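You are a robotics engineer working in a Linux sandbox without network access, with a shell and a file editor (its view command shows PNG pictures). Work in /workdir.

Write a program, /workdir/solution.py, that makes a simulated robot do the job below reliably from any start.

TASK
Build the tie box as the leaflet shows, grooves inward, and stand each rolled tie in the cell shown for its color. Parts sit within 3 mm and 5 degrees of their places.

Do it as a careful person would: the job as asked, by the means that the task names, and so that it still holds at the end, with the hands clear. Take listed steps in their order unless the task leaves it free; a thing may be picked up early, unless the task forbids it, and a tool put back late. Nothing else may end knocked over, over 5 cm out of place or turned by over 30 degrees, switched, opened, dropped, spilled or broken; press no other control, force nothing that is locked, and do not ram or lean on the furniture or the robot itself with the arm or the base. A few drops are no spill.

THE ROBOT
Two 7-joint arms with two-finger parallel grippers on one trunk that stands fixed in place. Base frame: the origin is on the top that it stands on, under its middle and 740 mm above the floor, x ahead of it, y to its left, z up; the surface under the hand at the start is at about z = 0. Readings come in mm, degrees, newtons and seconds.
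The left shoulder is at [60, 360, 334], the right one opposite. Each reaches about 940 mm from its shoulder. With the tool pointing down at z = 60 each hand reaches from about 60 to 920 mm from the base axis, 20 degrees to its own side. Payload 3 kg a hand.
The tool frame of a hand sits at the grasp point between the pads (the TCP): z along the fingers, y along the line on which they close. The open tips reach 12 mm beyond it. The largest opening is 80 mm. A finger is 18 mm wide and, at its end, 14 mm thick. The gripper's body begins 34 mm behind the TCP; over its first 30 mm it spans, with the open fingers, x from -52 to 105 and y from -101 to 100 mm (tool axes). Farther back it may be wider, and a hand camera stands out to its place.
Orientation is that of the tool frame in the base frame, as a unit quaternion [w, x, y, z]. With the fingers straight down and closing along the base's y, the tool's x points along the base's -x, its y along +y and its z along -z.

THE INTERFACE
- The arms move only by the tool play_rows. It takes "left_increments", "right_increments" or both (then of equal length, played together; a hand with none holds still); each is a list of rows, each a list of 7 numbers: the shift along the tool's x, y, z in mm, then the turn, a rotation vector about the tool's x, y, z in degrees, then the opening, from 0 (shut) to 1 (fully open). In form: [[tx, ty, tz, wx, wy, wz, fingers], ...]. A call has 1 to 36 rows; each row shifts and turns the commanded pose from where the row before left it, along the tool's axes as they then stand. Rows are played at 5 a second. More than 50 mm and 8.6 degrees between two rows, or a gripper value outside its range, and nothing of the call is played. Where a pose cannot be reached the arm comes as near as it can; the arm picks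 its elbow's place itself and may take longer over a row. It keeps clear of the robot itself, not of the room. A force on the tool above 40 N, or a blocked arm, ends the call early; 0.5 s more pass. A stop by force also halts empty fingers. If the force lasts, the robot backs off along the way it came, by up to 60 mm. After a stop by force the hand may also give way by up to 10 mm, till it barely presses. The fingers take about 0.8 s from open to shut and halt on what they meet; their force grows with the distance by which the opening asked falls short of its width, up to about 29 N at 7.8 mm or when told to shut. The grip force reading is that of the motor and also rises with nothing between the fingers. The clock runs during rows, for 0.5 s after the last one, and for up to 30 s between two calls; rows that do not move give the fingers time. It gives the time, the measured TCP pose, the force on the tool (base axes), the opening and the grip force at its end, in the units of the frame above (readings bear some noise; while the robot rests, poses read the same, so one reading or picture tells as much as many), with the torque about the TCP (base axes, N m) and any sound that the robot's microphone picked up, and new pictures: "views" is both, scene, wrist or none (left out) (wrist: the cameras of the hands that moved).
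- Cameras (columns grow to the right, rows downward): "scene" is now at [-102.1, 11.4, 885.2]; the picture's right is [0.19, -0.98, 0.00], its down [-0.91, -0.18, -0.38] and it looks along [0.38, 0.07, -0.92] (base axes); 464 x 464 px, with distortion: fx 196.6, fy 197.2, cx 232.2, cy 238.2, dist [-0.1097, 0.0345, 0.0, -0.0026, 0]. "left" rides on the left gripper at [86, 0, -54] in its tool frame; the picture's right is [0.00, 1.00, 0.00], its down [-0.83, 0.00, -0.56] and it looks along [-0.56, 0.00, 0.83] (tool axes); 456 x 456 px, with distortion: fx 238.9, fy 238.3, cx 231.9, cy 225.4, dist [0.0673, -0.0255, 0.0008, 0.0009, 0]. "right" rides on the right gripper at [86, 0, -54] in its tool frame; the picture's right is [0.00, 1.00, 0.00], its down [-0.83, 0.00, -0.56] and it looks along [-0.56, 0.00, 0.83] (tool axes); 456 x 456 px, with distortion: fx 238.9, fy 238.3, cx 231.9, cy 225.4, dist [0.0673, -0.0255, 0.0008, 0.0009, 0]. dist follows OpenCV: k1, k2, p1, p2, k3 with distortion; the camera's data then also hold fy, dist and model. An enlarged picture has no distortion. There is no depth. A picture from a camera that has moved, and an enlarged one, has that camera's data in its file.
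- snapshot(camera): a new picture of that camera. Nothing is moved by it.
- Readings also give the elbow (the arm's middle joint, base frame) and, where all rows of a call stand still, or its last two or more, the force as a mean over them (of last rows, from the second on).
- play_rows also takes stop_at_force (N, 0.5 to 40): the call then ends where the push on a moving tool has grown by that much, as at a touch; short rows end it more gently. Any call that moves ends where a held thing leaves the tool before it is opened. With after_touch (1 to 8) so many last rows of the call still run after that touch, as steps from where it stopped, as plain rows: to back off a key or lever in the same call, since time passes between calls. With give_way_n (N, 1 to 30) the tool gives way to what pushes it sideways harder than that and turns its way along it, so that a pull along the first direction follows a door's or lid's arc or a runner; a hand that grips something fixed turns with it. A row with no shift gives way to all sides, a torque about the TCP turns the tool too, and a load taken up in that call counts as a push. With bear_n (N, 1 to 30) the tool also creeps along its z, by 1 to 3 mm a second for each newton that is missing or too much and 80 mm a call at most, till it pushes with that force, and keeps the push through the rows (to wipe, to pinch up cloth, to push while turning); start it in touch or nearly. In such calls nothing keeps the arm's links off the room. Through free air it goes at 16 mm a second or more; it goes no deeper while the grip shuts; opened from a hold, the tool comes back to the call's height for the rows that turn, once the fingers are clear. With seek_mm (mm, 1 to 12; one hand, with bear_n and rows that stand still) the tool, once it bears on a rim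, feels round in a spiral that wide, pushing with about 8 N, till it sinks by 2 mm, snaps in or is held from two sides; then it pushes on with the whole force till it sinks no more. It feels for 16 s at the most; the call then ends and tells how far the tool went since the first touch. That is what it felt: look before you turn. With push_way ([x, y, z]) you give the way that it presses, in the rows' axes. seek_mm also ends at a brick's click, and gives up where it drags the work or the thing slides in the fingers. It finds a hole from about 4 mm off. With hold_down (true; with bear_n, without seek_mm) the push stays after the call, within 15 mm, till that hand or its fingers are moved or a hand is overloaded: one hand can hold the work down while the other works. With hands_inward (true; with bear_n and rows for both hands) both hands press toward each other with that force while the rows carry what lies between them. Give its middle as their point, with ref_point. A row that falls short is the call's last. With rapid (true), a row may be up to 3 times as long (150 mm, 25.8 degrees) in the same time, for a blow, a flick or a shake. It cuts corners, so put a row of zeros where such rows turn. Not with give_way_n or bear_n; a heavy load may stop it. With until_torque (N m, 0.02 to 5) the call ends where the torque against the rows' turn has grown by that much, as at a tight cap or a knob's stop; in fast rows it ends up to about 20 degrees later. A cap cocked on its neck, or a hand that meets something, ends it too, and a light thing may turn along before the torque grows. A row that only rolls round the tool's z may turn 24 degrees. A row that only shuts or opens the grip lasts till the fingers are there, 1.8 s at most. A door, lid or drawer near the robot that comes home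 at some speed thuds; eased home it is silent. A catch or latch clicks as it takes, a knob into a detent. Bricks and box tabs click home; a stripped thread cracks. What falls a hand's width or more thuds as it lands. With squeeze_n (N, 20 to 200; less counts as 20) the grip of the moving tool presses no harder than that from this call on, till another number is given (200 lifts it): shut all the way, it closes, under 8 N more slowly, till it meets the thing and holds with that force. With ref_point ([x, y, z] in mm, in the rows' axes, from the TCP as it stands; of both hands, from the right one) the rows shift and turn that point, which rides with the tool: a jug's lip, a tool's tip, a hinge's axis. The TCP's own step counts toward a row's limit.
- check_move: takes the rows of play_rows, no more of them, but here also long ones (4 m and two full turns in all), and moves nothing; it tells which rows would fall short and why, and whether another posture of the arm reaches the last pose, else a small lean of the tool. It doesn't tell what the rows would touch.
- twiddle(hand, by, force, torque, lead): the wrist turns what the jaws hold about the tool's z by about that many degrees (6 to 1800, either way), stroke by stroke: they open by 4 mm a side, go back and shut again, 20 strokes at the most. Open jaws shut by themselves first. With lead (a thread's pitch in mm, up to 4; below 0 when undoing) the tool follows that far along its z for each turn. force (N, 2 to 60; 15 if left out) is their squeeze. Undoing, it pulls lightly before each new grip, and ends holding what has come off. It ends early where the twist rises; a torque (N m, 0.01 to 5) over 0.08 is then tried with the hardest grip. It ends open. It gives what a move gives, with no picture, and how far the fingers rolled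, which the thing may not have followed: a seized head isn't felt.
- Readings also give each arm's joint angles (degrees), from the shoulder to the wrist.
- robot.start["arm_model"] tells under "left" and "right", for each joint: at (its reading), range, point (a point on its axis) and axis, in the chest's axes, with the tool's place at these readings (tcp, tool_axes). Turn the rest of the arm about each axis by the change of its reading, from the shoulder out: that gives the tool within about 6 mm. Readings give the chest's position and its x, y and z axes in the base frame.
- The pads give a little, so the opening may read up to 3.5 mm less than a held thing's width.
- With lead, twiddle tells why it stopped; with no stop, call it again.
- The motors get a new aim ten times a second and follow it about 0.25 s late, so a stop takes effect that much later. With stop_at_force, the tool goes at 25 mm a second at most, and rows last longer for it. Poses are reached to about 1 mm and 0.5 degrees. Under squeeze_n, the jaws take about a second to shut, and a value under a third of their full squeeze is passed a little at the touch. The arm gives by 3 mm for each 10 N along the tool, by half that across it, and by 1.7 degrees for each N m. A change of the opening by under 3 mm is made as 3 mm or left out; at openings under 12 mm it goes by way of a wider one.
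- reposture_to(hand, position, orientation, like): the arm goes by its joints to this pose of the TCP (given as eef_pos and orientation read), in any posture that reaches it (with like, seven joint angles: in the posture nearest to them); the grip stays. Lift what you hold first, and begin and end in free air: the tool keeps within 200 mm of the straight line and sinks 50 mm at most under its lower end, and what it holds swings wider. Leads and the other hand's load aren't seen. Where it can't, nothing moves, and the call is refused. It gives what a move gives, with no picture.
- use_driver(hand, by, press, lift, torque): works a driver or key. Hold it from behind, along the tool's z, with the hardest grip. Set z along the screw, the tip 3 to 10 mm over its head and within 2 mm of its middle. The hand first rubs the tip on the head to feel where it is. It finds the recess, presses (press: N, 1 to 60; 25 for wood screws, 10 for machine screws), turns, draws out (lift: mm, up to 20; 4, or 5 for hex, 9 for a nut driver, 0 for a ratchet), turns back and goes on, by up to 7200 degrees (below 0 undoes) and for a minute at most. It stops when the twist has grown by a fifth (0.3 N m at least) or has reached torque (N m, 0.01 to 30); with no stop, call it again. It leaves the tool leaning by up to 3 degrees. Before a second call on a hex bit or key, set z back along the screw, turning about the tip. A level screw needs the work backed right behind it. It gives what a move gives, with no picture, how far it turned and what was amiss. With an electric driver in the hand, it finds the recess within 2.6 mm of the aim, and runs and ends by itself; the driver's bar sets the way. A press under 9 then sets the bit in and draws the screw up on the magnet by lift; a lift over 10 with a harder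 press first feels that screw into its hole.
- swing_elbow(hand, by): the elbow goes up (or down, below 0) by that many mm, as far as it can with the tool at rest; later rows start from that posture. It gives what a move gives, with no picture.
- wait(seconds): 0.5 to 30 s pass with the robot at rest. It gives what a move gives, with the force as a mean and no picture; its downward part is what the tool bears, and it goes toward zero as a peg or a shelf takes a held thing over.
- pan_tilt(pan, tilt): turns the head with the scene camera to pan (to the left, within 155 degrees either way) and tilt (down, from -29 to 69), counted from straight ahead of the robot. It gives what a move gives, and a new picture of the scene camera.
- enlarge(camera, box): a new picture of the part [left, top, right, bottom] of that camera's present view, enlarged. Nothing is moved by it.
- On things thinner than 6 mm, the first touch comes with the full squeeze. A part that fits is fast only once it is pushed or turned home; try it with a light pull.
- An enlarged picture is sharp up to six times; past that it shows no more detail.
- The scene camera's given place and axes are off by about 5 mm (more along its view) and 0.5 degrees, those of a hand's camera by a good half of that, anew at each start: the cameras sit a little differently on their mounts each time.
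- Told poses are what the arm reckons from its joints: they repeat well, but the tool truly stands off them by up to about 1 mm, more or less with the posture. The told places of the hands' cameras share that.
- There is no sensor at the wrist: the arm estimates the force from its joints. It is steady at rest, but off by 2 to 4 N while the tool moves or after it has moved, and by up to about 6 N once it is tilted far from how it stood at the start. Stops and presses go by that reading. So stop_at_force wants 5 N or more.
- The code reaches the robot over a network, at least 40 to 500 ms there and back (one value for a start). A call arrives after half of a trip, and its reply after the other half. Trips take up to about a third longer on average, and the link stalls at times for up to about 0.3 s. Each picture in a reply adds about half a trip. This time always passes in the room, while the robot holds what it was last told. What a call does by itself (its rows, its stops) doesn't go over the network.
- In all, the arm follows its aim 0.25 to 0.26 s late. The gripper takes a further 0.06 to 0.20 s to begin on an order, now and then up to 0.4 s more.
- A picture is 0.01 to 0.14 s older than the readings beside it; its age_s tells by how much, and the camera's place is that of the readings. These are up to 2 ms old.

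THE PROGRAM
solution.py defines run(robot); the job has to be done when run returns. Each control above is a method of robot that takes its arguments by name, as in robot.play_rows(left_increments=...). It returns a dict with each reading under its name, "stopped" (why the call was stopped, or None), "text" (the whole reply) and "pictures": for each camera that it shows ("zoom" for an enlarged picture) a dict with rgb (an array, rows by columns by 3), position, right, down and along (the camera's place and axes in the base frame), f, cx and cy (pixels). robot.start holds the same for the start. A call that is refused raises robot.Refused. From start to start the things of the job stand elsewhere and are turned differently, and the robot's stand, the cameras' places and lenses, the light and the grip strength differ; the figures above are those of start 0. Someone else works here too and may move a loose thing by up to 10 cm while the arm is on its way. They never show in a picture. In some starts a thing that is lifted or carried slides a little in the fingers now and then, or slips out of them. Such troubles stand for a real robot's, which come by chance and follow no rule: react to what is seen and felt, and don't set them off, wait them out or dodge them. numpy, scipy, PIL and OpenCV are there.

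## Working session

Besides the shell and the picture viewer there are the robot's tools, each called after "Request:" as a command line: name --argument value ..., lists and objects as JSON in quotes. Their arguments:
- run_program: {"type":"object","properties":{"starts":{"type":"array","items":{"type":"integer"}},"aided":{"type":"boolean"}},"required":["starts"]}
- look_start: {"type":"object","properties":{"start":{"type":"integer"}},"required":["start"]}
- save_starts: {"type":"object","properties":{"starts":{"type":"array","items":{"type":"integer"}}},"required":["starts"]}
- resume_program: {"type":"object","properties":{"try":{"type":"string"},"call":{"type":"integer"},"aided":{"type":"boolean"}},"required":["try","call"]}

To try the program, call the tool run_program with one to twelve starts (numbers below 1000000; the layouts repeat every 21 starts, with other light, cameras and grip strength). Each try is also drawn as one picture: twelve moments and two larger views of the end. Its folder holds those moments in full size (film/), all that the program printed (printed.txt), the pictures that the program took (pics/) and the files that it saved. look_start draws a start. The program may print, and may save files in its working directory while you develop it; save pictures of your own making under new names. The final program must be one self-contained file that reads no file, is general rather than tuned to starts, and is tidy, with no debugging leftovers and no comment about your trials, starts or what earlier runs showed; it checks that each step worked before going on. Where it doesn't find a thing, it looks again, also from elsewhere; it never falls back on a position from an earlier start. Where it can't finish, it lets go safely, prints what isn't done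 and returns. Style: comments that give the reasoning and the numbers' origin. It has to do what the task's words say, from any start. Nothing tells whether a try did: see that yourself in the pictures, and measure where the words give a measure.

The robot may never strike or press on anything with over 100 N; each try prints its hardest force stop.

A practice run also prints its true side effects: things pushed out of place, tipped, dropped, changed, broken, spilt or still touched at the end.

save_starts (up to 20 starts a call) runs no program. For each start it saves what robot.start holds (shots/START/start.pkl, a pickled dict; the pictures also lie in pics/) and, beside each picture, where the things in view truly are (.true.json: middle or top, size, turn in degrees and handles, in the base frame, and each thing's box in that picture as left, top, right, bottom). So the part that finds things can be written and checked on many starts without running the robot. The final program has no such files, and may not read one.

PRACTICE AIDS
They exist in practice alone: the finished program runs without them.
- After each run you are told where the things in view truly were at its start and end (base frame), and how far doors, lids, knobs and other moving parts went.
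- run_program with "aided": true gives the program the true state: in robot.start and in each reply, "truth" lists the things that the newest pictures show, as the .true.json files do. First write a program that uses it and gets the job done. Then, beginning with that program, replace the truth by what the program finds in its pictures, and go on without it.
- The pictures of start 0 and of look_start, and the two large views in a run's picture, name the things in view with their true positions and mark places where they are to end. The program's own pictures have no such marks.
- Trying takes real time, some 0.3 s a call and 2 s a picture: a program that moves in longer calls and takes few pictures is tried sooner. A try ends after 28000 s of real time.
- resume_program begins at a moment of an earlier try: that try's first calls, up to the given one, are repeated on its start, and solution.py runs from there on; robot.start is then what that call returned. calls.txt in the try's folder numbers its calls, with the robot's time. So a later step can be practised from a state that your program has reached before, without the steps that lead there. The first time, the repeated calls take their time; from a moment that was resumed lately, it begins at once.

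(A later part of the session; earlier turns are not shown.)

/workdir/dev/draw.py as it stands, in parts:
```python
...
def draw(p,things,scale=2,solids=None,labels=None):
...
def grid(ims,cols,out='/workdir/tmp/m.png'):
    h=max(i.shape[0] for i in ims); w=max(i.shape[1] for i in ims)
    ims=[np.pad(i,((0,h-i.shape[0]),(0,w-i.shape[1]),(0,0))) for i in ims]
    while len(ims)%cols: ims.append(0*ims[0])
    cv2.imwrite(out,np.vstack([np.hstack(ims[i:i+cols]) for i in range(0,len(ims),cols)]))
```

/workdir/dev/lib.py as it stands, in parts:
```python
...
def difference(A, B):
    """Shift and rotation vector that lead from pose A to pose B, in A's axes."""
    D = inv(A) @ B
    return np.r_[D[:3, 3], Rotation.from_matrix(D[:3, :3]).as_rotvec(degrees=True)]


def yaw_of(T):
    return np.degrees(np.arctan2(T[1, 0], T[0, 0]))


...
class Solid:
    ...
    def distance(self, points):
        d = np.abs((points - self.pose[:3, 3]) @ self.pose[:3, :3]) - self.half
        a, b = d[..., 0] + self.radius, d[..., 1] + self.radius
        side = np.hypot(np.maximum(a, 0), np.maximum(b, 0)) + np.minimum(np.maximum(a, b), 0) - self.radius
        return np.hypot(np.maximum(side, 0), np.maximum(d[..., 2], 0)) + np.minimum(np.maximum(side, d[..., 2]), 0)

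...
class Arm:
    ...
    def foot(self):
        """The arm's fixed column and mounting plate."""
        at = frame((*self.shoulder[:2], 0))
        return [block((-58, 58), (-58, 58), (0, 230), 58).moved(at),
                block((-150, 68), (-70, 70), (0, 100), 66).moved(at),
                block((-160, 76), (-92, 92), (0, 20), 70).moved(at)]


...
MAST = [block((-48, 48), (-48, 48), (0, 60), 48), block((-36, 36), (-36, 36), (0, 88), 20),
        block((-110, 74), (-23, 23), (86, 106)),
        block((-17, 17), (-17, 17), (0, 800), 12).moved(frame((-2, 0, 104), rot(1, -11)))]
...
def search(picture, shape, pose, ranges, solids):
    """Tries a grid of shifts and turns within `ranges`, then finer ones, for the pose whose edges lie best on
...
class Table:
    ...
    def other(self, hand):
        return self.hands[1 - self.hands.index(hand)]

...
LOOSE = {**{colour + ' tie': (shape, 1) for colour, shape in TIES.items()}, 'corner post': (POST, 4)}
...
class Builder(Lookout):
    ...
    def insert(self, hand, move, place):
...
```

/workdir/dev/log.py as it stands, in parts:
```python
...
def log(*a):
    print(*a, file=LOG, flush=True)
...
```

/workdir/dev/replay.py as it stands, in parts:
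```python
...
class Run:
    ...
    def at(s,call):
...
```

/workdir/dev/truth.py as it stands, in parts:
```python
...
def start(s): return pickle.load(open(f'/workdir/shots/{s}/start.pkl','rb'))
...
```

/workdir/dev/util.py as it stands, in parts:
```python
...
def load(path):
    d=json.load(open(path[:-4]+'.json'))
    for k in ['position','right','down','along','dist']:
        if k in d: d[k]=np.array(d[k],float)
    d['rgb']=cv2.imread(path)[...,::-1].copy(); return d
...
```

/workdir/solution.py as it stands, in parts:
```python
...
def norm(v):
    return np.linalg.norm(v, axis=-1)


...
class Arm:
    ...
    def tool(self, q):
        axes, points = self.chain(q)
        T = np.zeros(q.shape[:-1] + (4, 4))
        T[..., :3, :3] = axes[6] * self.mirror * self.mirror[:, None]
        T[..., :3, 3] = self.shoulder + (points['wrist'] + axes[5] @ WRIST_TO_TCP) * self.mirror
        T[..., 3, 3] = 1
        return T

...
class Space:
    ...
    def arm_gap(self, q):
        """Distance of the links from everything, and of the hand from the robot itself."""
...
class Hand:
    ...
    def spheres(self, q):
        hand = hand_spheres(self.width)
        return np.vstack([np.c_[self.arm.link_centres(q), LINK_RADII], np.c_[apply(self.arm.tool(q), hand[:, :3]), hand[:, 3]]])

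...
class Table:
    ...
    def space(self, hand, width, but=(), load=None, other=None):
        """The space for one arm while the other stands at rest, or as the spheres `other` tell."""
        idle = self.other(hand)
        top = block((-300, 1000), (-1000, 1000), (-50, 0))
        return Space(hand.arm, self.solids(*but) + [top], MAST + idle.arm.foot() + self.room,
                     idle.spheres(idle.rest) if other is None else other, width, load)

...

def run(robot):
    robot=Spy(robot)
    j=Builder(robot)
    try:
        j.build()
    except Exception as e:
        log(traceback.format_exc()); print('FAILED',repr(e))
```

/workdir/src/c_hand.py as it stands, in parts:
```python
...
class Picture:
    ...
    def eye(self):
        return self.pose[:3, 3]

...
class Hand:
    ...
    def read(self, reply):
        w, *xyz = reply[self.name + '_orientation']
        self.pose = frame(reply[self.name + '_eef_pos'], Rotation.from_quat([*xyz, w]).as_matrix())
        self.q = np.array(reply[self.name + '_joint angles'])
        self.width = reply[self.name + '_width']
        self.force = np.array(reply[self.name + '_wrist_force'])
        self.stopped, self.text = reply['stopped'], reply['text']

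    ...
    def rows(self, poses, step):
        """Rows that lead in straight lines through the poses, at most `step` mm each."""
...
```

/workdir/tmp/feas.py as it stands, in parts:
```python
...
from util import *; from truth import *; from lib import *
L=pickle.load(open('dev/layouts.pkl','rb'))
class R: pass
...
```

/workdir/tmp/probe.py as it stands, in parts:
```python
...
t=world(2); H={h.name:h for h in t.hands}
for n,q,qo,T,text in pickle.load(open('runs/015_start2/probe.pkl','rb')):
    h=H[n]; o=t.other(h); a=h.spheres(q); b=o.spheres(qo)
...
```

View /workdir/runs/017_start9/film.png

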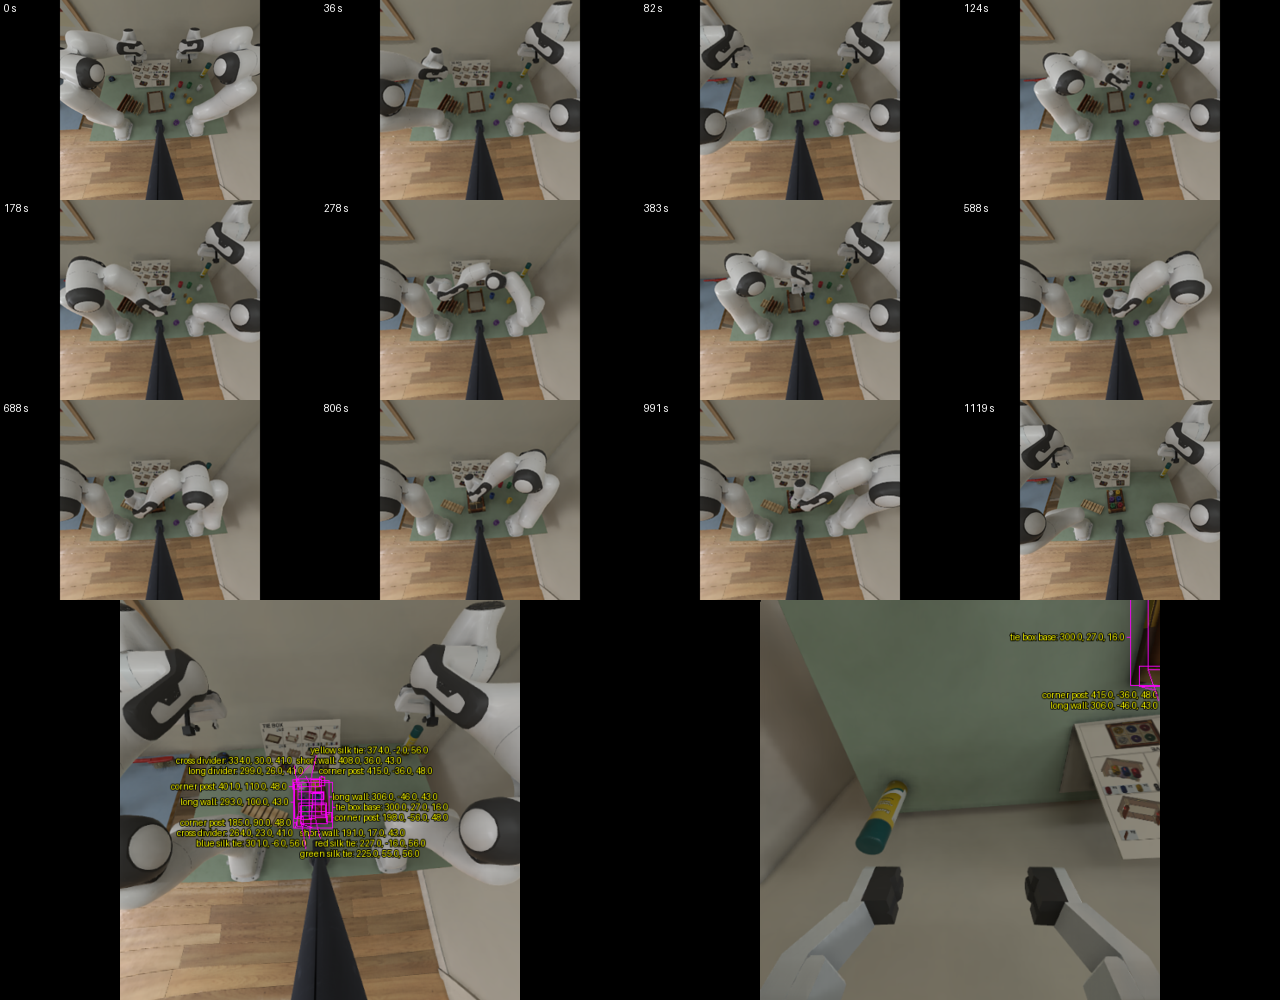

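```bash
cd /workdir && awk '/===== short wall right 27/,/LOWER/' runs/017_start9/log.txt | cut -c1-150 | sed -n 8,60p; echo; awk '/===== blue tie/,/LOWER/' runs/017_start9/log.txt | cut -c1-150; grep -E "found|gripped" runs/017_start9/log.txt | tail -12
```

```text
#278 pic right [0, 0, 456, 456]
rack 0.9396267837541163 [-0.82 -0.82  0.   -0.    0.    0.44]
#279 pic right [83, 8, 389, 314]
found short wall 1.00 872 [-0.84 -0.7   0.   -0.    0.    0.48]
#280 t433 rows r 1 [272.8 279.1 113.3] F [ 2.4 -2.2  0.4] w 15.0
#281 t437 rows r 4 [272.2 279.7  48.7] F [ 0.2 -0.9  2.3] w 15.0
#282 t439 rows r 2 [271.8 280.1  48.9] F [ 1.4 -0.4  1.7] w 8.4
gripped 8.4 [-0.07  0.08  0.1  -0.02 -0.11  0.2 ] [ 1.4 -0.4  1.7]
#283 t440 rows r 4 [271.3 279.7 112.7] F [ 0.3 -1.3 -1.8] w 9.0
#284 t443 rep r [331. 213. 121.] [ 60.  31.   5. 108.  -4.  41.  52.]  
#285 t445 rep r [377. 137. 127.] [ 54.  24.   4. 119.  -3.  38.   5.]  
#286 t447 rep r [407.  56. 131.] [ 47.  17.   3. 129.  -2.  34. -43.]  
#288 pic right [0, 0, 456, 456]
  load 0.89 832 [ 0.02 -0.39  0.11 -0.01  0.04 -0.12] 
  box 0.84 1720 [-1.02 -1.58  0.07 -0.   -0.03  0.39] z 0.07 tilt 0.03
#289 t451 rows r 4 [405.5  56.5 125.1] F [ 0.2 -0.4  0.9] w 9.0
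#290 pic right [0, 0, 456, 456]
  load 0.88 816 [ 0.   -0.44  0.13 -0.01  0.01 -0.09] 
  box 0.85 1860 [ 0.27  0.17 -0.2   0.08  0.02 -0.08] z -0.14 tilt 0.08
  hover [0.18 1.57 0.36]
#291 t453 rows r 4 [406.5  56.6 125.2] F [ 0.  -0.4  0.1] w 9.0
  hover [-0.43 -0.83 -0.2 ]
#292 t454 rows r 4 [405.5  57.  125.5] F [-1.  -1.1  0.5] w 9.0
#293 pic right [0, 0, 456, 456]
  load 0.87 808 [ 0.01 -0.46  0.12 -0.01  0.01 -0.09] 
  box 0.82 1800 [-0.2   0.24  0.1   0.03 -0.01  0.02] z -0.04 tilt 0.11
  hover [-0.12  1.52  0.17]
#294 t456 rows r 4 [406.4  57.  124.9] F [ 1.1 -1.2  0.8] w 9.0
  hover [ 0.16 -1.09 -0.16]
#295 t458 rows r 4 [406.4  56.9 125.3] F [ 0.5 -1.2  0. ] w 9.0
  hover [-0.32 -0.94 -0.16]
#296 t460 rows r 4 [405.2  57.  125.6] F [ 0.9 -1.2  0.1] w 9.0
#297 pic right [0, 0, 456, 456]
  load 0.86 804 [ 0.03 -0.45  0.11 -0.01  0.02 -0.09] 
  box 0.84 1900 [-0.05 -0.07  0.14 -0.04  0.01  0.02] z 0.10 tilt 0.07
  hover [0.15 1.93 0.3 ]
#298 t462 rows r 4 [406.5  56.8 124.8] F [ 0.4 -1.9  0.6] w 9.0
  hover [-0.07 -1.22 -0.35]
#299 t463 rows r 4 [405.5  57.  125.2] F [ 0.1 -1.5  1.6] w 9.0
#300 pic right [0, 0, 456, 456]
  load 0.88 820 [ 0.03 -0.45  0.11 -0.01  0.03 -0.09] 
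  box 0.83 1828 [-0.02  0.01 -0.05 -0.01 -0.02  0.01] z 0.05 tilt 0.07
  hover [ 0.07  1.53 -0.02]
#301 t466 rows r 4 [406.9  57.1 125.4] F [ 0.1 -1.   2.4] w 9.0
  hover [-0.26 -1.7  -0.12]
#302 t467 rows r 4 [405.7  56.7 125.5] F [ 0.7 -0.7  1. ] w 9.0
  hover [-0.21 -0.48  0.36]
#303 t469 rows r 4 [405.8  56.6 125.3] F [-0.9 -1.   2.1] w 9.0
  hover [-0.65 -0.56 -0.25]
#304 t470 rows r 4 [404.9  57.7 125.3] F [ 0.3 -2.2  0.7] w 9.0
#305 pic right [0, 0, 456, 456]
  load 0.87 808 [ 0.01 -0.46  0.12 -0.01  0.01 -0.08] 
  box 0.86 1960 [ 0.02 -0.18 -0.05  0.03  0.01  0.01] z -0.01 tilt 0.09

===== blue tie right 17 lean 10 [ 0.    0.   67.04] [  0.  -35.5]
#661 t1006 rows r 2 [235.  -11.6 155.6] F [ 0.9 -1.9 -0.8] w 65.6
#662 t1009 rep r [303. -81. 138.] [ 46.  -6.   4. 159.  -5.  31. -99.]  
#663 t1012 rep r [ 349. -163.  122.] [ 33.  -4.   3. 160. -11.  33. -29.] OFF 2.4 
#665 pic right [0, 0, 456, 456]
#666 pic right [135, 158, 310, 333]
found blue tie 0.27 300 [-3.22 -2.52 -0.   -0.   -0.   -0.  ]
#667 t1015 rows r 1 [ 346.4 -164.7  122.1] F [ 0.6 -0.6 -0.9] w 65.6
#668 t1018 rows r 3 [ 345.3 -164.8   67.1] F [ 1.6 -1.4  1.6] w 65.6
#669 t1020 rows r 2 [ 345.2 -164.8   67.3] F [ 1.4 -1.5  1.5] w 51.4
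gripped 51.4 [-0.1   0.38 -0.28  0.01 -0.02 -0.07] [ 1.4 -1.5  1.5]
#670 t1022 rows r 3 [ 345.3 -164.9  122.8] F [ 1.1 -0.3 -3.3] w 51.4
#671 t1024 rep r [351. -98. 159.] [ 34.  -3.   8. 150.   2.  44.  15.] OFF 4.9 
#672 t1026 rep r [326. -48. 157.] [ 36.  -3.  13. 151.  12.  36.  52.] OFF 7.8 
#673 t1028 rep r [302.  -9. 157.] [ 38.  -3.  17. 153.  22.  28.  89.] OFF 15.6 
#675 pic right [0, 0, 456, 456]
  load 0.44 204 [-7.05 -0.39  1.23  0.02 -4.8   0.  ] SLID
  load 0.62 272 [-14.39  -0.62   1.56   0.01   1.87   0.  ] SLID
  box 0.87 3148 [-0.14 -0.56 -0.43 -0.05 -0.02 -0.03] z -0.43 tilt 0.05
#676 t1031 rows r 4 [294.2   2.9 143.4] F [ 0.9 -2.7  1. ] w 51.2
#677 pic right [0, 0, 456, 456]
  load 0.75 344 [ 0.02 -1.08 -0.04  0.01  0.    0.03] 
  box 0.89 3332 [ 0.05  0.24  0.11 -0.03  0.1  -0.04] z -0.33 tilt 0.11
#678 t1035 rows r 4 [294.5   3.4 104.3] F [ 0.8 -2.2 -0.9] w 51.2 stopped in row 4 (right hand): the force on the tool changed by as much as was asked
LOWER (0, 0) 15.8 [ 0.8 -2.2 -0.9] True
found green tie 0.25 220 [ 3.19  2.49 -0.    0.    0.    0.  ]
gripped 51.2 [ 0.35 -0.36 -0.1   0.15  0.06  0.13] [ 0.4 -1.6  2.2]
found purple tie 0.38 388 [-0.72  1.66  0.   -0.    0.    0.  ]
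gripped 51.6 [ 0.11 -0.59  0.37  0.07 -0.03  0.03] [ 0.  -0.7  0.9]
found white tie 0.47 468 [-1.32  0.11  0.   -0.   -0.    0.  ]
gripped 52.0 [-0.16 -0.14 -0.3   0.16 -0.    0.16] [ 0.7 -0.1  0.9]
found red tie 0.39 404 [ 1.98 -2.33  0.    0.    0.   -0.  ]
gripped 51.6 [-0.   -0.08  0.   -0.11  0.03 -0.2 ] [ 0.1 -1.9  1.2]
found blue tie 0.27 300 [-3.22 -2.52 -0.   -0.   -0.   -0.  ]
gripped 51.4 [-0.1   0.38 -0.28  0.01 -0.02 -0.07] [ 1.4 -1.5  1.5]
found yellow tie 0.39 352 [ 1.12 -0.55 -0.    0.   -0.    0.  ]
gripped 51.6 [-0.06  0.49  0.2   0.07  0.14 -0.04] [2.2 0.2 1.4]
```

```bash
cd /workdir && tail -22 runs/017_start4/log.txt | cut -c1-220 | head -12; echo ------; tac runs/017_start2/log.txt | awk '{print} /=====/{exit}' | tac | cut -c1-200 | head -42; echo -----; grep -E "=====|found" runs/017_start17/log.txt
```

```text
#122 t188 rep r [294.  39. 161.] [ 69.   7. -10. 136.   3.  48.  66.] OFF 3.4 
#123 t190 rep r [282. -49. 106.] [ 65.   1. -10. 160.   1.  19.  50.] OFF 13.9 
#125 pic right [0, 0, 456, 456]
#126 pic right [173, 166, 291, 284]
found corner post 0.23 520 [ 1.99  1.85  0.   -0.   -0.    4.9 ]
#127 t193 rows r 1 [280.1 -51.2 106.1] F [-1.5  3.5 -0.7] w 38.1
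#128 t196 rows r 3 [280.3 -51.6  72. ] F [-2.7 -0.3  1.1] w 38.1 stopped in row 3 (right hand): the force on the tool changed by as much as was asked; the commanded pose now lies on the row's line, as far along as the to
#129 t197 rows r 2 [280.3 -50.7 106.5] F [-2.5  1.6 -0.9] w 38.1
Traceback (most recent call last):
  File "solution.py", line 1592, in run
    j.build()
    ~~~~~~~^^
------
===== corner post right 68 lean 20 [ 0.    0.   53.05] [-108.5  -73. ]
#203 t310 rows r 2 [366.3 311.5 120.9] F [-0.5 -0.4 -1.2] w 38.0
#204 t312 rep r [375. 275. 152.] [ 57.  42.   6.  82.   6.  60. -61.]  
#205 t314 rep r [374. 244. 189.] [ 51.  37.   8.  86.  16.  66. -17.]  
#206 t316 rep r [418.  95. 108.] [ 49.  32.  -0. 106.  11.  61.  22.]  
#208 pic right [0, 0, 456, 456]
#209 pic right [182, 212, 283, 313]
found corner post 0.83 1188 [ 0.77  0.32 -0.   -0.    0.    0.21]
#210 t319 rows r 1 [419.2  95.8 108.2] F [-0.6  0.  -0.9] w 38.0
#211 t322 rows r 3 [418.9  95.6  53.2] F [-0.9 -0.6 -0.9] w 38.0
#212 t324 rows r 2 [419.   95.5  53.4] F [-0.7 -0.1 -0.7] w 23.9
gripped 23.9 [-0.02 -0.09 -0.38  0.02  0.04 -0.04] [-0.7 -0.1 -0.7]
#213 t325 rows r 3 [418.7  95.3 108.1] F [-1.5  0.4 -0.8] w 23.9
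#214 t327 rep r [386. 155. 103.] [ 54.  32.   2. 107.   8.  50. -31.]  
#215 t329 rep r [341. 213. 105.] [ 62.  33.   1. 108.   8.  38. -85.]  
#216 t332 rep r [285. 266. 113.] [  65.   33.    5.  109.    2.   27. -135.] OFF 4.2 
#217 t334 rep r [218. 310. 126.] [  73.   33.    4.  111.   -0.   16. -187.] OFF 5.4 
#219 pic right [0, 0, 456, 456]
  load 0.82 360 [-0.14  0.33 -0.07  0.03 -0.42 -0.  ] 
  box 0.87 1028 [-1.11 -0.15 -0.75 -0.   -0.04 -0.23] z -0.75 tilt 0.04
#220 t337 rows r 5 [217.9 309.6 125.7] F [0.1 0.2 0.9] w 23.9
  hover [22.24  0.39 38.62]
#221 t338 rows r 5 [218.  309.6 125.7] F [0.  0.2 0.7] w 23.9
  hover [22.23  0.49 38.62]
#222 t339 rows r 5 [218.  309.6 125.7] F [-0.1  0.3  0.7] w 23.9
  hover [22.23  0.49 38.62]
#223 t340 rows r 5 [218.  309.6 125.7] F [-0.2  0.4  0.7] w 23.9
  hover [22.23  0.49 38.62]
#224 t340 rows r 5 [218.  309.6 125.7] F [-0.1  0.3  0.6] w 23.9
  hover [22.23  0.49 38.62]
#225 t342 rows r 5 [218.  309.6 125.7] F [0.  0.3 0.6] w 23.9
  hover [22.23  0.49 38.62]
#226 t342 rows r 5 [218.  309.6 125.7] F [0.  0.3 0.6] w 23.9
  hover [22.23  0.49 38.62]
#227 t343 rows r 5 [218.  309.6 125.7] F [0.1 0.1 0.7] w 23.9
  hover [22.23  0.49 38.62]
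#228 t344 rows r 5 [217.9 309.6 125.7] F [0.1 0.3 0.8] w 23.9
  hover [22.24  0.39 38.62]
#229 t345 rows r 5 [218.  309.6 125.7] F [-0.1  0.1  0.6] w 23.9
  hover [22.23  0.49 38.62]
#230 t346 rows r 5 [218.  309.6 125.7] F [0.  0.1 0.7] w 23.9
  hover [22.23  0.49 38.62]
-----
===== corner post right 0 lean 0 [ 0.  0. 51.] [-108.5   73. ]
found corner post 0.88 1240 [-2.45  1.72  0.   -0.    0.   -0.39]
===== corner post left 0 lean 0 [ 0.  0. 51.] [108.5  73. ]
found corner post 0.95 1364 [-1.27  1.76  0.   -0.   -0.   -0.51]
===== corner post left 9 lean 0 [ 0.  0. 51.] [108.5 -73. ]
found corner post 0.96 2108 [ 2.38 -1.1   0.    0.    0.   -0.4 ]
```

```bash
cd /workdir && sed -n '220,222p' runs/017_start2/calls.txt | cut -c1-400; cat > tmp/a.py <<'EOF'
import sys; sys.path.insert(0,'dev')
from replay import *
r=Run('017_start9')
for c in (279,288,290,293,297,300): print(c,r.st[c]['hands'][1][0][:3,3], difference(r.st[c]['hands'][1][0],r.st[c]['told']))
print([ (c,difference(d['hands'][1][0],d['told'])) for c,d in r.st.items() if d['hand']=='right'][:7])
print(r.start['arm_model']['right']['range'])
ims=[]
for run,c,n in ('017_start9',666,'blue tie'),('017_start9',665,'blue tie'),('017_start4',126,'corner post'),('017_start4',125,'corner post'):
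    j,h,p=Run(run).at(c); ims.append(draw(p,[t for t in j.things if t.name==n],1.3))
grid(ims,2)
EOF
python tmp/a.py
```

```text
220 336.7 s play_rows
221 337.6 s play_rows
222 338.6 s play_rows
279 [272.02 278.97 113.58] [ 86.57  -0.31 -53.06 -26.75 -26.85  87.04]
288 [405.24  55.91 130.9 ] [ 86.57  -0.31 -53.06 -26.75 -26.85  87.04]
290 [404.1   56.68 125.36] [ 86.57  -0.31 -53.06 -26.75 -26.85  87.04]
293 [403.95  56.98 125.68] [ 86.57  -0.31 -53.06 -26.75 -26.85  87.04]
297 [403.46  57.22 125.84] [ 86.57  -0.31 -53.06 -26.75 -26.85  87.04]
300 [403.77  57.16 125.49] [ 86.57  -0.31 -53.06 -26.75 -26.85  87.04]
[(29, array([ 86.48,   1.18, -53.28, -26.83, -26.76,  86.99])), (32, array([ 86.89,   0.48, -53.08, -26.83, -26.79,  87.02])), (35, array([ 86.54,  -0.07, -53.11, -26.78, -26.83,  87.02])), (38, array([ 86.53,  -0.17, -52.98, -26.76, -26.83,  87.03])), (41, array([ 86.57,  -0.31, -53.06, -26.75, -26.85,  87.04])), (150, array([ 86.57,  -0.31, -53.06, -26.75, -26.85,  87.04])), (151, array([ 86.57,  -0.31, -53.06, -26.75, -26.85,  87.04]))]
[[-164.0, 164.0], [-99.0, 99.0], [-164.0, 164.0], [6.0, 174.0], [-164.0, 164.0], [-33.0, 179.0], [-209.0, 119.0]]
```

View /workdir/tmp/m.png

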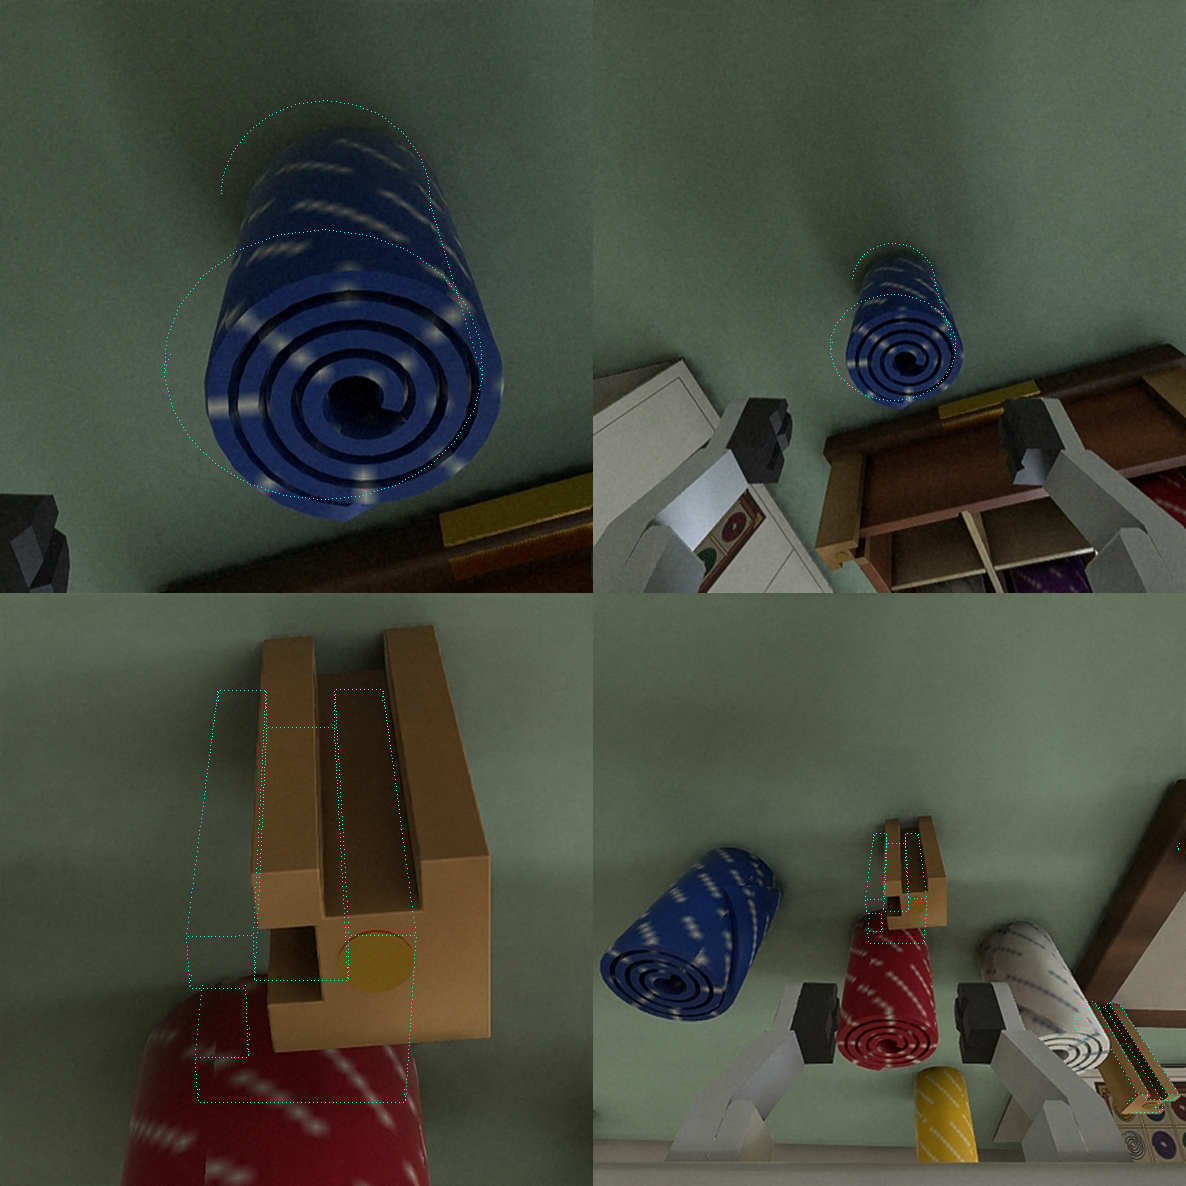

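```bash
cd /workdir && cat > tmp/a.py <<'EOF'
import sys,re; sys.path.insert(0,'dev')
from replay import *
for run in '017_start9','017_start2','017_start17','017_start4':
    r=Run(run); rows={}
    for l in open(r.dir+'/log.txt'):
        m=re.match(r'#(\d+) t\d+ rows (\w) \d+ \[(.*?)\]',l)
        if m: rows[int(m[1])]=(m[2],np.array(m[3].split(),float))
    for hn,i in ('left',0),('right',1):
        A=[];b=[]
        for c,d in r.st.items():
            if d['hand']==hn and c-1 in rows and rows[c-1][0]==hn[0]:
                R=d['hands'][i][0][:3,:3]; A.append(np.c_[R,np.eye(3)]); b.append(d['told'][:3,3]-rows[c-1][1]-R@[86,0,-54])
        if len(A)>3:
            b=np.array(b); print(run,hn,len(A),'mean',b.mean(0),'std',b.std(0),end=' ')
            x=np.linalg.lstsq(np.vstack(A),b.ravel(),rcond=None)[0]; print('tool',x[:3],'base',x[3:],'res',(np.vstack(A)@x-b.ravel()).reshape(-1,3).std(0))
p=r.start['pictures']['right']; print(p['position'],r.start['right_eef_pos'],p['right'],p['down'],p['along'])
EOF
python tmp/a.py
```

```text
017_start9 left 28 mean [-0.26  0.36 -0.49] std [0.26 0.17 0.19] tool [ 0.29  0.02 -0.31] base [-0.26  0.32 -0.84] res [0.13 0.15 0.2 ]
017_start9 right 96 mean [-1.34 -0.46 -0.66] std [0.21 0.23 0.25] tool [ 0.2   0.06 -0.19] base [-1.28 -0.41 -0.87] res [0.19 0.17 0.24]
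017_start2 left 4 mean [-0.17 -0.01 -0.55] std [0.31 0.15 0.46] tool [-108.57   55.24  -70.42] base [113.77  41.1  -72.17] res [0.25 0.08 0.07]
017_start2 right 53 mean [-0.34 -0.76 -0.25] std [0.16 0.14 0.13] tool [ 0.33  0.   -0.86] base [-0.35 -0.68 -1.15] res [0.11 0.09 0.11]
017_start17 left 10 mean [ 0.22 -0.15 -0.43] std [0.21 0.15 0.13] tool [ 0.04 -0.14 10.79] base [ 0.29 -0.26 10.35] res [0.2  0.15 0.13]
017_start17 right 7 mean [ 1.17  0.13 -0.36] std [0.17 0.12 0.2 ] tool [ -8.64 -10.26  -0.32] base [10.02 -9.94 -0.73] res [0.16 0.11 0.21]
017_start4 left 5 mean [ 0.43 -0.23 -0.4 ] std [0.16 0.17 0.1 ] tool [  0.61   3.12 -17.87] base [ -0.4    2.86 -18.26] res [0.11 0.18 0.1 ]
017_start4 right 6 mean [ 0.63  0.29 -0.24] std [0.13 0.14 0.12] tool [25.12 -4.72 48.39] base [25.51  5.73 48.19] res [0.12 0.12 0.11]
[459.5 -66.7 317.3] [546.1, -67.2, 263.6] [-0.  1.  0.] [0.83 0.   0.56] [ 0.56  0.   -0.83]
```

```bash
cd /workdir && cat > tmp/a.py <<'EOF'
import sys,re; sys.path.insert(0,'dev')
from replay import *
r=Run('017_start2'); j,h,p=r.at(219); L=j.hands[0]
print(h.q,L.q)
A=h.spheres(h.q); out=[]
for q1 in -110,-125,-140,-155:
    q=L.rest.copy(); q[0]=q1; B=L.spheres(q); D=norm(A[:,None,:3]-B[None,:,:3])-A[:,None,3]-B[None,:,3]
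    print(q1,[(int(i//len(B)),int(i%len(B)),int(D.ravel()[i])) for i in np.argsort(D.ravel())[:5]])
    T=L.arm.tool(q); x,y,z,w=Rotation.from_matrix(T[:3,:3]).as_quat(); out.append(dict(position=T[:3,3].round(2).tolist(),orientation=[float(v) for v in (w,x,y,z)],like=q.tolist()))
sp=j.space(h,24); print('arm gap',sp.arm_gap(h.q))
open('solution.py','w').write(f'''
def run(robot):
    for k in {out!r}:
        robot.reposture_to(hand='left',**k)
        print(robot.check_move(right_increments=[[0,0,45,0,0,0,0]])['text'][-400:])
    r=robot.play_rows(right_increments=[[0,0,10,0,0,0,0]]*3); print(r['text'])
''')
EOF
python tmp/a.py
```

```text
[  72.1   33.4    4.6  110.8   -0.2   15.9 -187.3] [-106.4  -20.1   -3.2  125.1   -1.    79.9    1.1]
-110 [(24, 4, 29), (27, 4, 30), (26, 4, 42), (29, 4, 46), (24, 3, 53)]
-125 [(24, 4, 37), (27, 4, 37), (24, 3, 46), (27, 3, 47), (26, 4, 48)]
-140 [(24, 3, 39), (27, 3, 41), (27, 4, 44), (24, 4, 44), (26, 4, 54)]
-155 [(24, 3, 31), (27, 3, 34), (26, 3, 49), (17, 0, 49), (27, 4, 50)]
arm gap 19.578373475004
```

Request:
resume_program --try "017_start2" --call 219

```text
start 2: the program crashed; ended at 341 s after 7 calls; force stops 0; side effects: tb post0 is still touched; picture: runs/018_start2/film.png
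truly, at the start (base frame, mm): tie box base middle [281.0, 215.0, 16.0], turned -97.0 degrees; corner post middle [419.0, 96.0, 30.0], turned 21.0 degrees; corner post middle [44.0, 165.0, 30.0], turned 89.0 degrees; corner post middle [301.0, -216.0, 30.0], turned 149.0 degrees; corner post middle [405.0, -29.0, 30.0], turned -80.0 degrees; long wall middle [360.0, 601.0, 33.0], turned -34.0 degrees; long wall middle [340.0, 571.0, 33.0], turned -34.0 degrees; long divider middle [320.0, 541.0, 31.0], turned -34.0 degrees; short wall middle [299.0, 511.0, 33.0], turned -34.0 degrees; short wall middle [279.0, 481.0, 33.0], turned -34.0 degrees; cross divider middle [259.0, 452.0, 31.0], turned -34.0 degrees; cross divider middle [239.0, 422.0, 31.0], turned -34.0 degrees; red silk tie middle [234.0, -325.0, 38.0], turned 16.0 degrees; blue silk tie middle [104.0, -47.0, 38.0], turned -120.0 degrees; yellow silk tie middle [268.0, -111.0, 38.0], turned -99.0 degrees; green silk tie middle [161.0, -160.0, 38.0], turned -88.0 degrees
truly, at the end (base frame, mm): tie box base middle [280.0, 215.0, 16.0], turned -97.0 degrees; corner post middle [217.0, 309.0, 102.0], turned -97.0 degrees; corner post middle [365.0, 313.0, 48.0], turned 174.0 degrees; corner post middle [194.0, 116.0, 48.0], turned -7.0 degrees; long wall middle [360.0, 601.0, 33.0], turned -34.0 degrees; long wall middle [340.0, 571.0, 33.0], turned -34.0 degrees; long divider middle [320.0, 541.0, 31.0], turned -34.0 degrees; short wall middle [299.0, 511.0, 33.0], turned -34.0 degrees; short wall middle [279.0, 481.0, 33.0], turned -34.0 degrees; cross divider middle [259.0, 452.0, 31.0], turned -34.0 degrees; cross divider middle [239.0, 422.0, 31.0], turned -34.0 degrees; blue silk tie middle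 [104.0, -47.0, 38.0], turned -120.0 degrees; yellow silk tie middle [268.0, -111.0, 38.0], turned -99.0 degrees; green silk tie middle [161.0, -160.0, 38.0], turned -88.0 degrees; purple silk tie middle [258.0, -14.0, 38.0], turned -175.0 degrees; panel holder middle [299.0, 511.0, 11.0], turned -124.0 degrees
right hand would fall short: row 1 (row 1: the arm would meet the robot's body; short by 44.0 mm and 0.0 degrees; no clear posture reaches the last pose from here; it does with the tool turned by [3.0, 28.0, 10.0] degrees about the base axes)
right hand would fall short: row 1 (row 1: the arm would meet the robot's body; short by 44.0 mm and 0.0 degrees; no clear posture reaches the last pose from here; it does with the tool turned by [3.0, 28.0, 10.0] degrees about the base axes)
right hand would fall short: row 1 (row 1: the arm would meet the robot's body; short by 44.0 mm and 0.0 degrees; no clear posture reaches the last pose from here; it does with the tool turned by [3.0, 28.0, 10.0] degrees about the base axes)
Traceback (most recent call last):
  File "solution.py", line 4, in run
    robot.reposture_to(hand='left',**k)
    ~~~~~~~~~~~~~~~~~~^^^^^^^^^^^^^^^^^
Refused: it found no way there; nothing moved
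```

```bash
cd /workdir && cat > tmp/a.py <<'EOF'
import sys,re; sys.path.insert(0,'dev')
from replay import *
r=Run('017_start2'); j,h,p=r.at(219); L=j.hands[0]
def rep(h,o,q,oq):
    A=h.spheres(q)
    out=[]
    for n,ss in ('foot',o.arm.foot()),('mast',MAST),('own',h.arm.foot()):
        d=np.array([s.distance(A[:,:3])-A[:,3] for s in ss])[:,9:]; i=np.unravel_index(d.argmin(),d.shape); out.append(f'{n}{i[0]}/{i[1]+9}:{d.min():.0f}')
    B=o.spheres(oq); D=norm(A[:,None,:3]-B[None,:,:3])-A[:,None,3]-B[None,:,3]; i=np.unravel_index(D.argmin(),D.shape); out.append(f'other{i[1]}/{i[0]}:{D.min():.0f}')
    D=(norm(A[23:,None,:3]-A[None,9:18,:3])-A[23:,None,3]-A[None,9:18,3]); i=np.unravel_index(D.argmin(),D.shape); out.append(f'fore{i[1]+9}/{i[0]+23}:{D.min():.0f}')
    return out
print(rep(h,L,h.q,L.q), h.spheres(h.q)[[24,27,26,43]])
for n,q,oq,T,text in pickle.load(open('runs/015_start2/probe.pkl','rb')):
    a=j.hands[n=='right']; a.width=80
    m=re.search(r'\(row \d+: (.*?);',text) or re.search(r'short(.{60})',text)
    o=rep(a,j.other(a),q,oq)
    if m and min(int(o[k].split(':')[1]) for k in (0,3))<50: print(n[0],T[:3,3].round(),*o,m[1][-24:])
print([l for l in text.split('\n') if 'short' in l])
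EOF
python tmp/a.py
```

```text
['foot0/26:17', 'mast3/10:121', 'own0/9:316', 'other4/24:28', 'fore17/23:36'] [[143.22 275.34 243.1   26.  ]
 [134.91 289.2  208.34  22.  ]
 [136.31 300.12 178.3   22.  ]
 [226.05 374.6  217.01  18.  ]]
r [182. 207. 153.] foot0/26:86 mast3/15:108 own0/9:337 other2/22:26 fore17/25:25 would meet the other arm
r [202. 182. 168.] foot0/43:65 mast3/12:40 own0/10:322 other4/43:43 fore17/24:17 would meet the other arm
r [182. 208. 150.] foot0/42:81 mast3/15:100 own0/9:339 other2/21:27 fore17/25:18 would meet the other arm
r [182. 207. 154.] foot0/26:51 mast3/15:101 own0/9:339 other2/24:11 fore17/23:36 would meet the other arm
r [156. 239. 162.] foot0/38:29 mast2/46:191 own0/9:299 other4/38:25 fore17/23:36 would meet the other arm
r [210. 172. 162.] foot0/43:80 mast3/12:32 own0/10:318 other2/17:47 fore17/24:17 would meet the other arm
r [182. 207. 151.] foot0/26:38 mast3/15:110 own0/9:336 other2/24:-0 fore17/23:36 would meet the other arm
r [131. 176. 142.] foot0/43:35 mast3/14:31 own0/10:335 other4/43:26 fore17/24:24 would meet the other arm
r [132. 176. 161.] foot0/43:32 mast3/15:39 own0/10:342 other4/43:14 fore17/24:23 would meet the other arm
r [138. 160. 169.] foot0/26:76 mast3/16:58 own0/13:347 other2/24:19 fore17/25:27 would meet the other arm
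r [121. 200. 160.] foot0/38:21 mast2/46:143 own0/9:321 other4/39:7 fore17/23:36 would meet the other arm
r [132. 175. 140.] foot0/27:58 mast3/16:59 own0/9:343 other2/24:19 fore17/25:27 would meet the other arm
r [132. 173. 153.] foot0/26:49 mast3/15:56 own0/11:346 other2/24:12 fore17/23:36 would meet the other arm
r [135. 168. 161.] foot0/39:45 mast3/16:123 own0/9:330 other2/25:-2 fore17/23:36 would meet the other arm
r [251. 246. 167.] foot0/27:78 mast3/15:135 own0/9:331 other2/21:24 fore17/23:36 would meet the other arm
r [247. 249. 151.] foot0/27:64 mast3/15:142 own0/9:326 other2/21:23 fore17/23:36 would meet the other arm
r [216. 267. 158.] foot0/42:71 mast3/15:182 own0/9:305 other2/22:21 fore17/25:22 would meet the other arm
r [248. 248. 144.] foot0/25:86 mast2/38:215 own0/9:252 other2/21:18 fore17/25:34 would meet the other arm
r [184. 286. 154.] foot0/43:38 mast2/26:231 own0/9:286 other4/43:5 fore17/23:36 would meet the other arm
r [299. 218. 140.] foot0/25:106 mast2/38:226 own0/9:237 other2/17:35 fore17/25:36 would meet the other arm
r [289. 224. 159.] foot0/25:94 mast2/38:246 own0/9:234 other2/17:38 fore17/23:36 would meet the other arm
l [ 164. -230.  148.] foot0/26:22 mast3/15:102 own0/9:332 other2/24:-7 fore17/23:36 would meet the other arm
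l [ 194. -192.  159.] foot0/42:85 mast3/15:113 own0/9:333 other2/21:16 fore17/24:23 would meet the other arm
l [ 163. -232.  135.] foot0/27:44 mast3/15:101 own0/9:330 other2/21:11 fore17/23:36 would meet the other arm
l [ 164. -228.  150.] foot0/42:55 mast3/15:99 own0/9:334 other2/22:15 fore17/24:16 would meet the other arm
l [ 188. -200.  148.] foot0/43:70 mast3/12:48 own0/10:326 other2/17:41 fore17/25:17 would meet the other arm
l [ 164. -232.  159.] foot0/26:25 mast3/10:150 own0/9:316 other2/17:30 fore17/23:36 would meet the other arm
l [ 158. -236.  156.] foot0/38:41 mast3/16:34 own0/15:311 other2/25:29 fore17/23:36 ld meet the robot's body
["left hand out of reach, approached as far as the arm can: row 1 (row 1: the arm would meet the robot's body; short by 11.0 mm and 0.0 degrees)"]
```

```bash
cd /workdir && cat dev/truth.py; cat > tmp/a.py <<'EOF'
import sys,re; sys.path.insert(0,'dev')
from replay import *
L=pickle.load(open('dev/layouts.pkl','rb'))
for s in 9,2,17,4:
    r=Run(f'017_start{s}'); txt=open(r.dir+'/log.txt').read()
    c=int(re.findall(r'#(\d+) pic',txt[:txt.index('leaflet')])[-1]); print(s,re.findall('CAL.*',txt)[-1][:150])
    out=[]
    for n,T,_,_ in r.st[c]['things']:
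        if n in LOOSE:
            k=n.split()[0].replace('corner','post'); U=min((U for m,U in L[s]['things'] if m==k),key=lambda U:norm(U[:2,3]-T[:2,3]),default=None)
            if U is not None: out.append(f'{k}{U[:2,3].astype(int)}{(T[:2,3]-U[:2,3]).round().astype(int)}'+(f'{(yaw_of(T)-yaw_of(U)+180)%360-180:.0f}°' if k=='post' else ''))
    print(*out)
EOF
python tmp/a.py
```

```text
import json,glob,pickle,numpy as np
def truth(s):
    out=[]
    for f in glob.glob(f'/workdir/shots/{s}/pics/*.true.json'):
        for t in json.load(open(f))['things']:
            if not any(t['name']==o['name'] and np.allclose(t['centre'],o['centre']) for o in out): out.append(t)
    return out
def start(s): return pickle.load(open(f'/workdir/shots/{s}/start.pkl','rb'))
def tiles(s): return sorted(glob.glob(glob.glob(f'/workdir/runs/00[89]_start{s}')[0]+'/pics/*zoom.png'))
9 CAL scene [ 0.98  6.2  -1.72  0.53  0.06  0.38] base [300.68  26.39  -0.29] 5.13 px 0.112 255 own [0.   0.02 0.   0.01 0.   0.  ]
red[ 497 -274][-2  0] blue[ 346 -156][-2  1] yellow[ 280 -338][-1 -1] green[ 479 -379][-1  2] purple[  51 -164][-1 -3] white[ 441 -493][-1 -4] post[ 234 -122][-1 -1]0° post[ 348 -307][-1 -1]-0° post[ 435 -203][-1  0]0° post[ 348 -307][-173 -105]-88°
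2 CAL scene [-1.71  2.34  2.2  -0.1   0.3  -0.3 ] base [281.   214.38  -0.13] -96.76 px 0.122 232 own [0.   0.01 0.01 0.   0.   0.  ]
red[ 234 -325][-3 -1] blue[104 -47][0 0] yellow[ 268 -111][-1  1] green[ 161 -160][-3  1] purple[256 -15][1 2] white[ 500 -203][6 2] post[ 44 165][0 0]-0° post[ 301 -216][-1 -1]-0° post[405 -29][ 0 -1]0° post[419  96][ 0 -1]-0°
17 CAL scene [ 4.06 -4.99  6.68  0.47  0.53 -0.8 ] base [320.31 154.1   -0.06] -89.2 px 0.111 241 own [0.01 0.01 0.02 0.   0.01 0.01]
red[ 161 -252][3 0] blue[164  92][ 0 -1] purple[ 518 -105][12  3] white[302 -93][14 -1] post[187 -70][ 2 -1]1° post[143  26][1 0]1° post[ 549 -185][4 1]0° post[ 257 -163][3 0]0° green[ 187 -378][ 0 -1] yellow[ 412 -399][3 0]
4 CAL scene [-1.29  2.14 -7.88  0.29 -0.05 -0.06] base [318.66 211.31  -0.09] -88.13 px 0.18 213 own [0.   0.01 0.02 0.   0.   0.  ]
red[346 -48][0 0] blue[ 308 -141][0 3] yellow[539  13][0 1] green[ 200 -255][0 4] purple[122 -80][-1 -4] white[342  43][ 9 -5] post[101 155][1 0]-0° post[213 -21][0 0]0° post[272 -42][0 0]-0° post[ 407 -114][0 1]-1°
```

```bash
cd /workdir && cat > tmp/a.py <<'EOF'
import sys,re; sys.path.insert(0,'dev')
from replay import *
for run,name,xy in ('017_start4','corner post',(272,-42)),('017_start9','blue tie',(346,-156)):
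    r=Run(run); last=None
    for c,d in r.st.items():
        Ts=[T for n,T,_,_ in d['things'] if n==name and norm(T[:2,3]-xy)<30]
        if Ts and (last is None or norm(Ts[0][:2,3]-last)>.5): last=Ts[0][:2,3]; print(run,'before',c,last,'prev pic',pc)
        pc=c
EOF
python tmp/a.py; sed -n '/#9[0-9] /,/#10[5] /p' runs/017_start4/log.txt | cut -c1-120 | head -24
```

```text
017_start4 before 52 [276. -40.] prev pic 51
017_start4 before 53 [271.89 -42.16] prev pic 52
017_start4 before 61 [292. -48.] prev pic 60
017_start4 before 62 [282.13 -49.36] prev pic 61
017_start9 before 51 [ 344.22 -155.04] prev pic 50
017_start9 before 68 [ 347.64 -153.37] prev pic 67
017_start9 before 570 [ 348.75 -162.52] prev pic 569
#90 t142 rep r [ 472. -191.  219.] [  24.   -8.   -2.  146.    1.   41. -106.]  
#91 t145 rep r [ 407. -113.  106.] [  38.    6.   -2.  151.    0.   22. -157.]  
#93 pic right [0, 0, 456, 456]
#94 pic right [167, 141, 311, 285]
#95 pic right [174, 167, 292, 285]
found corner post 0.95 1340 [-0.2   0.45  0.   -0.    0.    0.16]
#96 t150 rows r 1 [ 407.5 -114.5  106.3] F [-1.   1.6  1.6] w 37.8
#97 t152 rows r 3 [ 407.9 -113.8   51.4] F [-1.2  1.   0.5] w 37.8
#98 t154 rows r 2 [ 407.8 -113.9   51.5] F [-1.1  1.   0.7] w 24.1
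gripped 24.1 [ 0.18  0.22 -0.5  -0.33 -0.15  0.12] [-1.1  1.   0.7]
#99 t155 rows r 3 [ 407.7 -113.8  106.7] F [-1.7  1.8 -1.6] w 24.1
#100 t158 rep r [423. -28. 152.] [ 44.   6.  -2. 143.  -0.  24. -98.]  
#101 t160 rep r [418.  60. 205.] [ 52.   7.  -2. 135.  -1.  26. -38.] OFF 3.6 
#102 t162 rep r [392. 144. 265.] [ 59.   7.  -2. 127.  -1.  28.  21.] OFF 4.8 
#103 t165 rep r [247. 101. 124.] [ 64.  12.   4. 138.  -2.  30.  67.]  
#105 pic right [0, 0, 456, 456]
```

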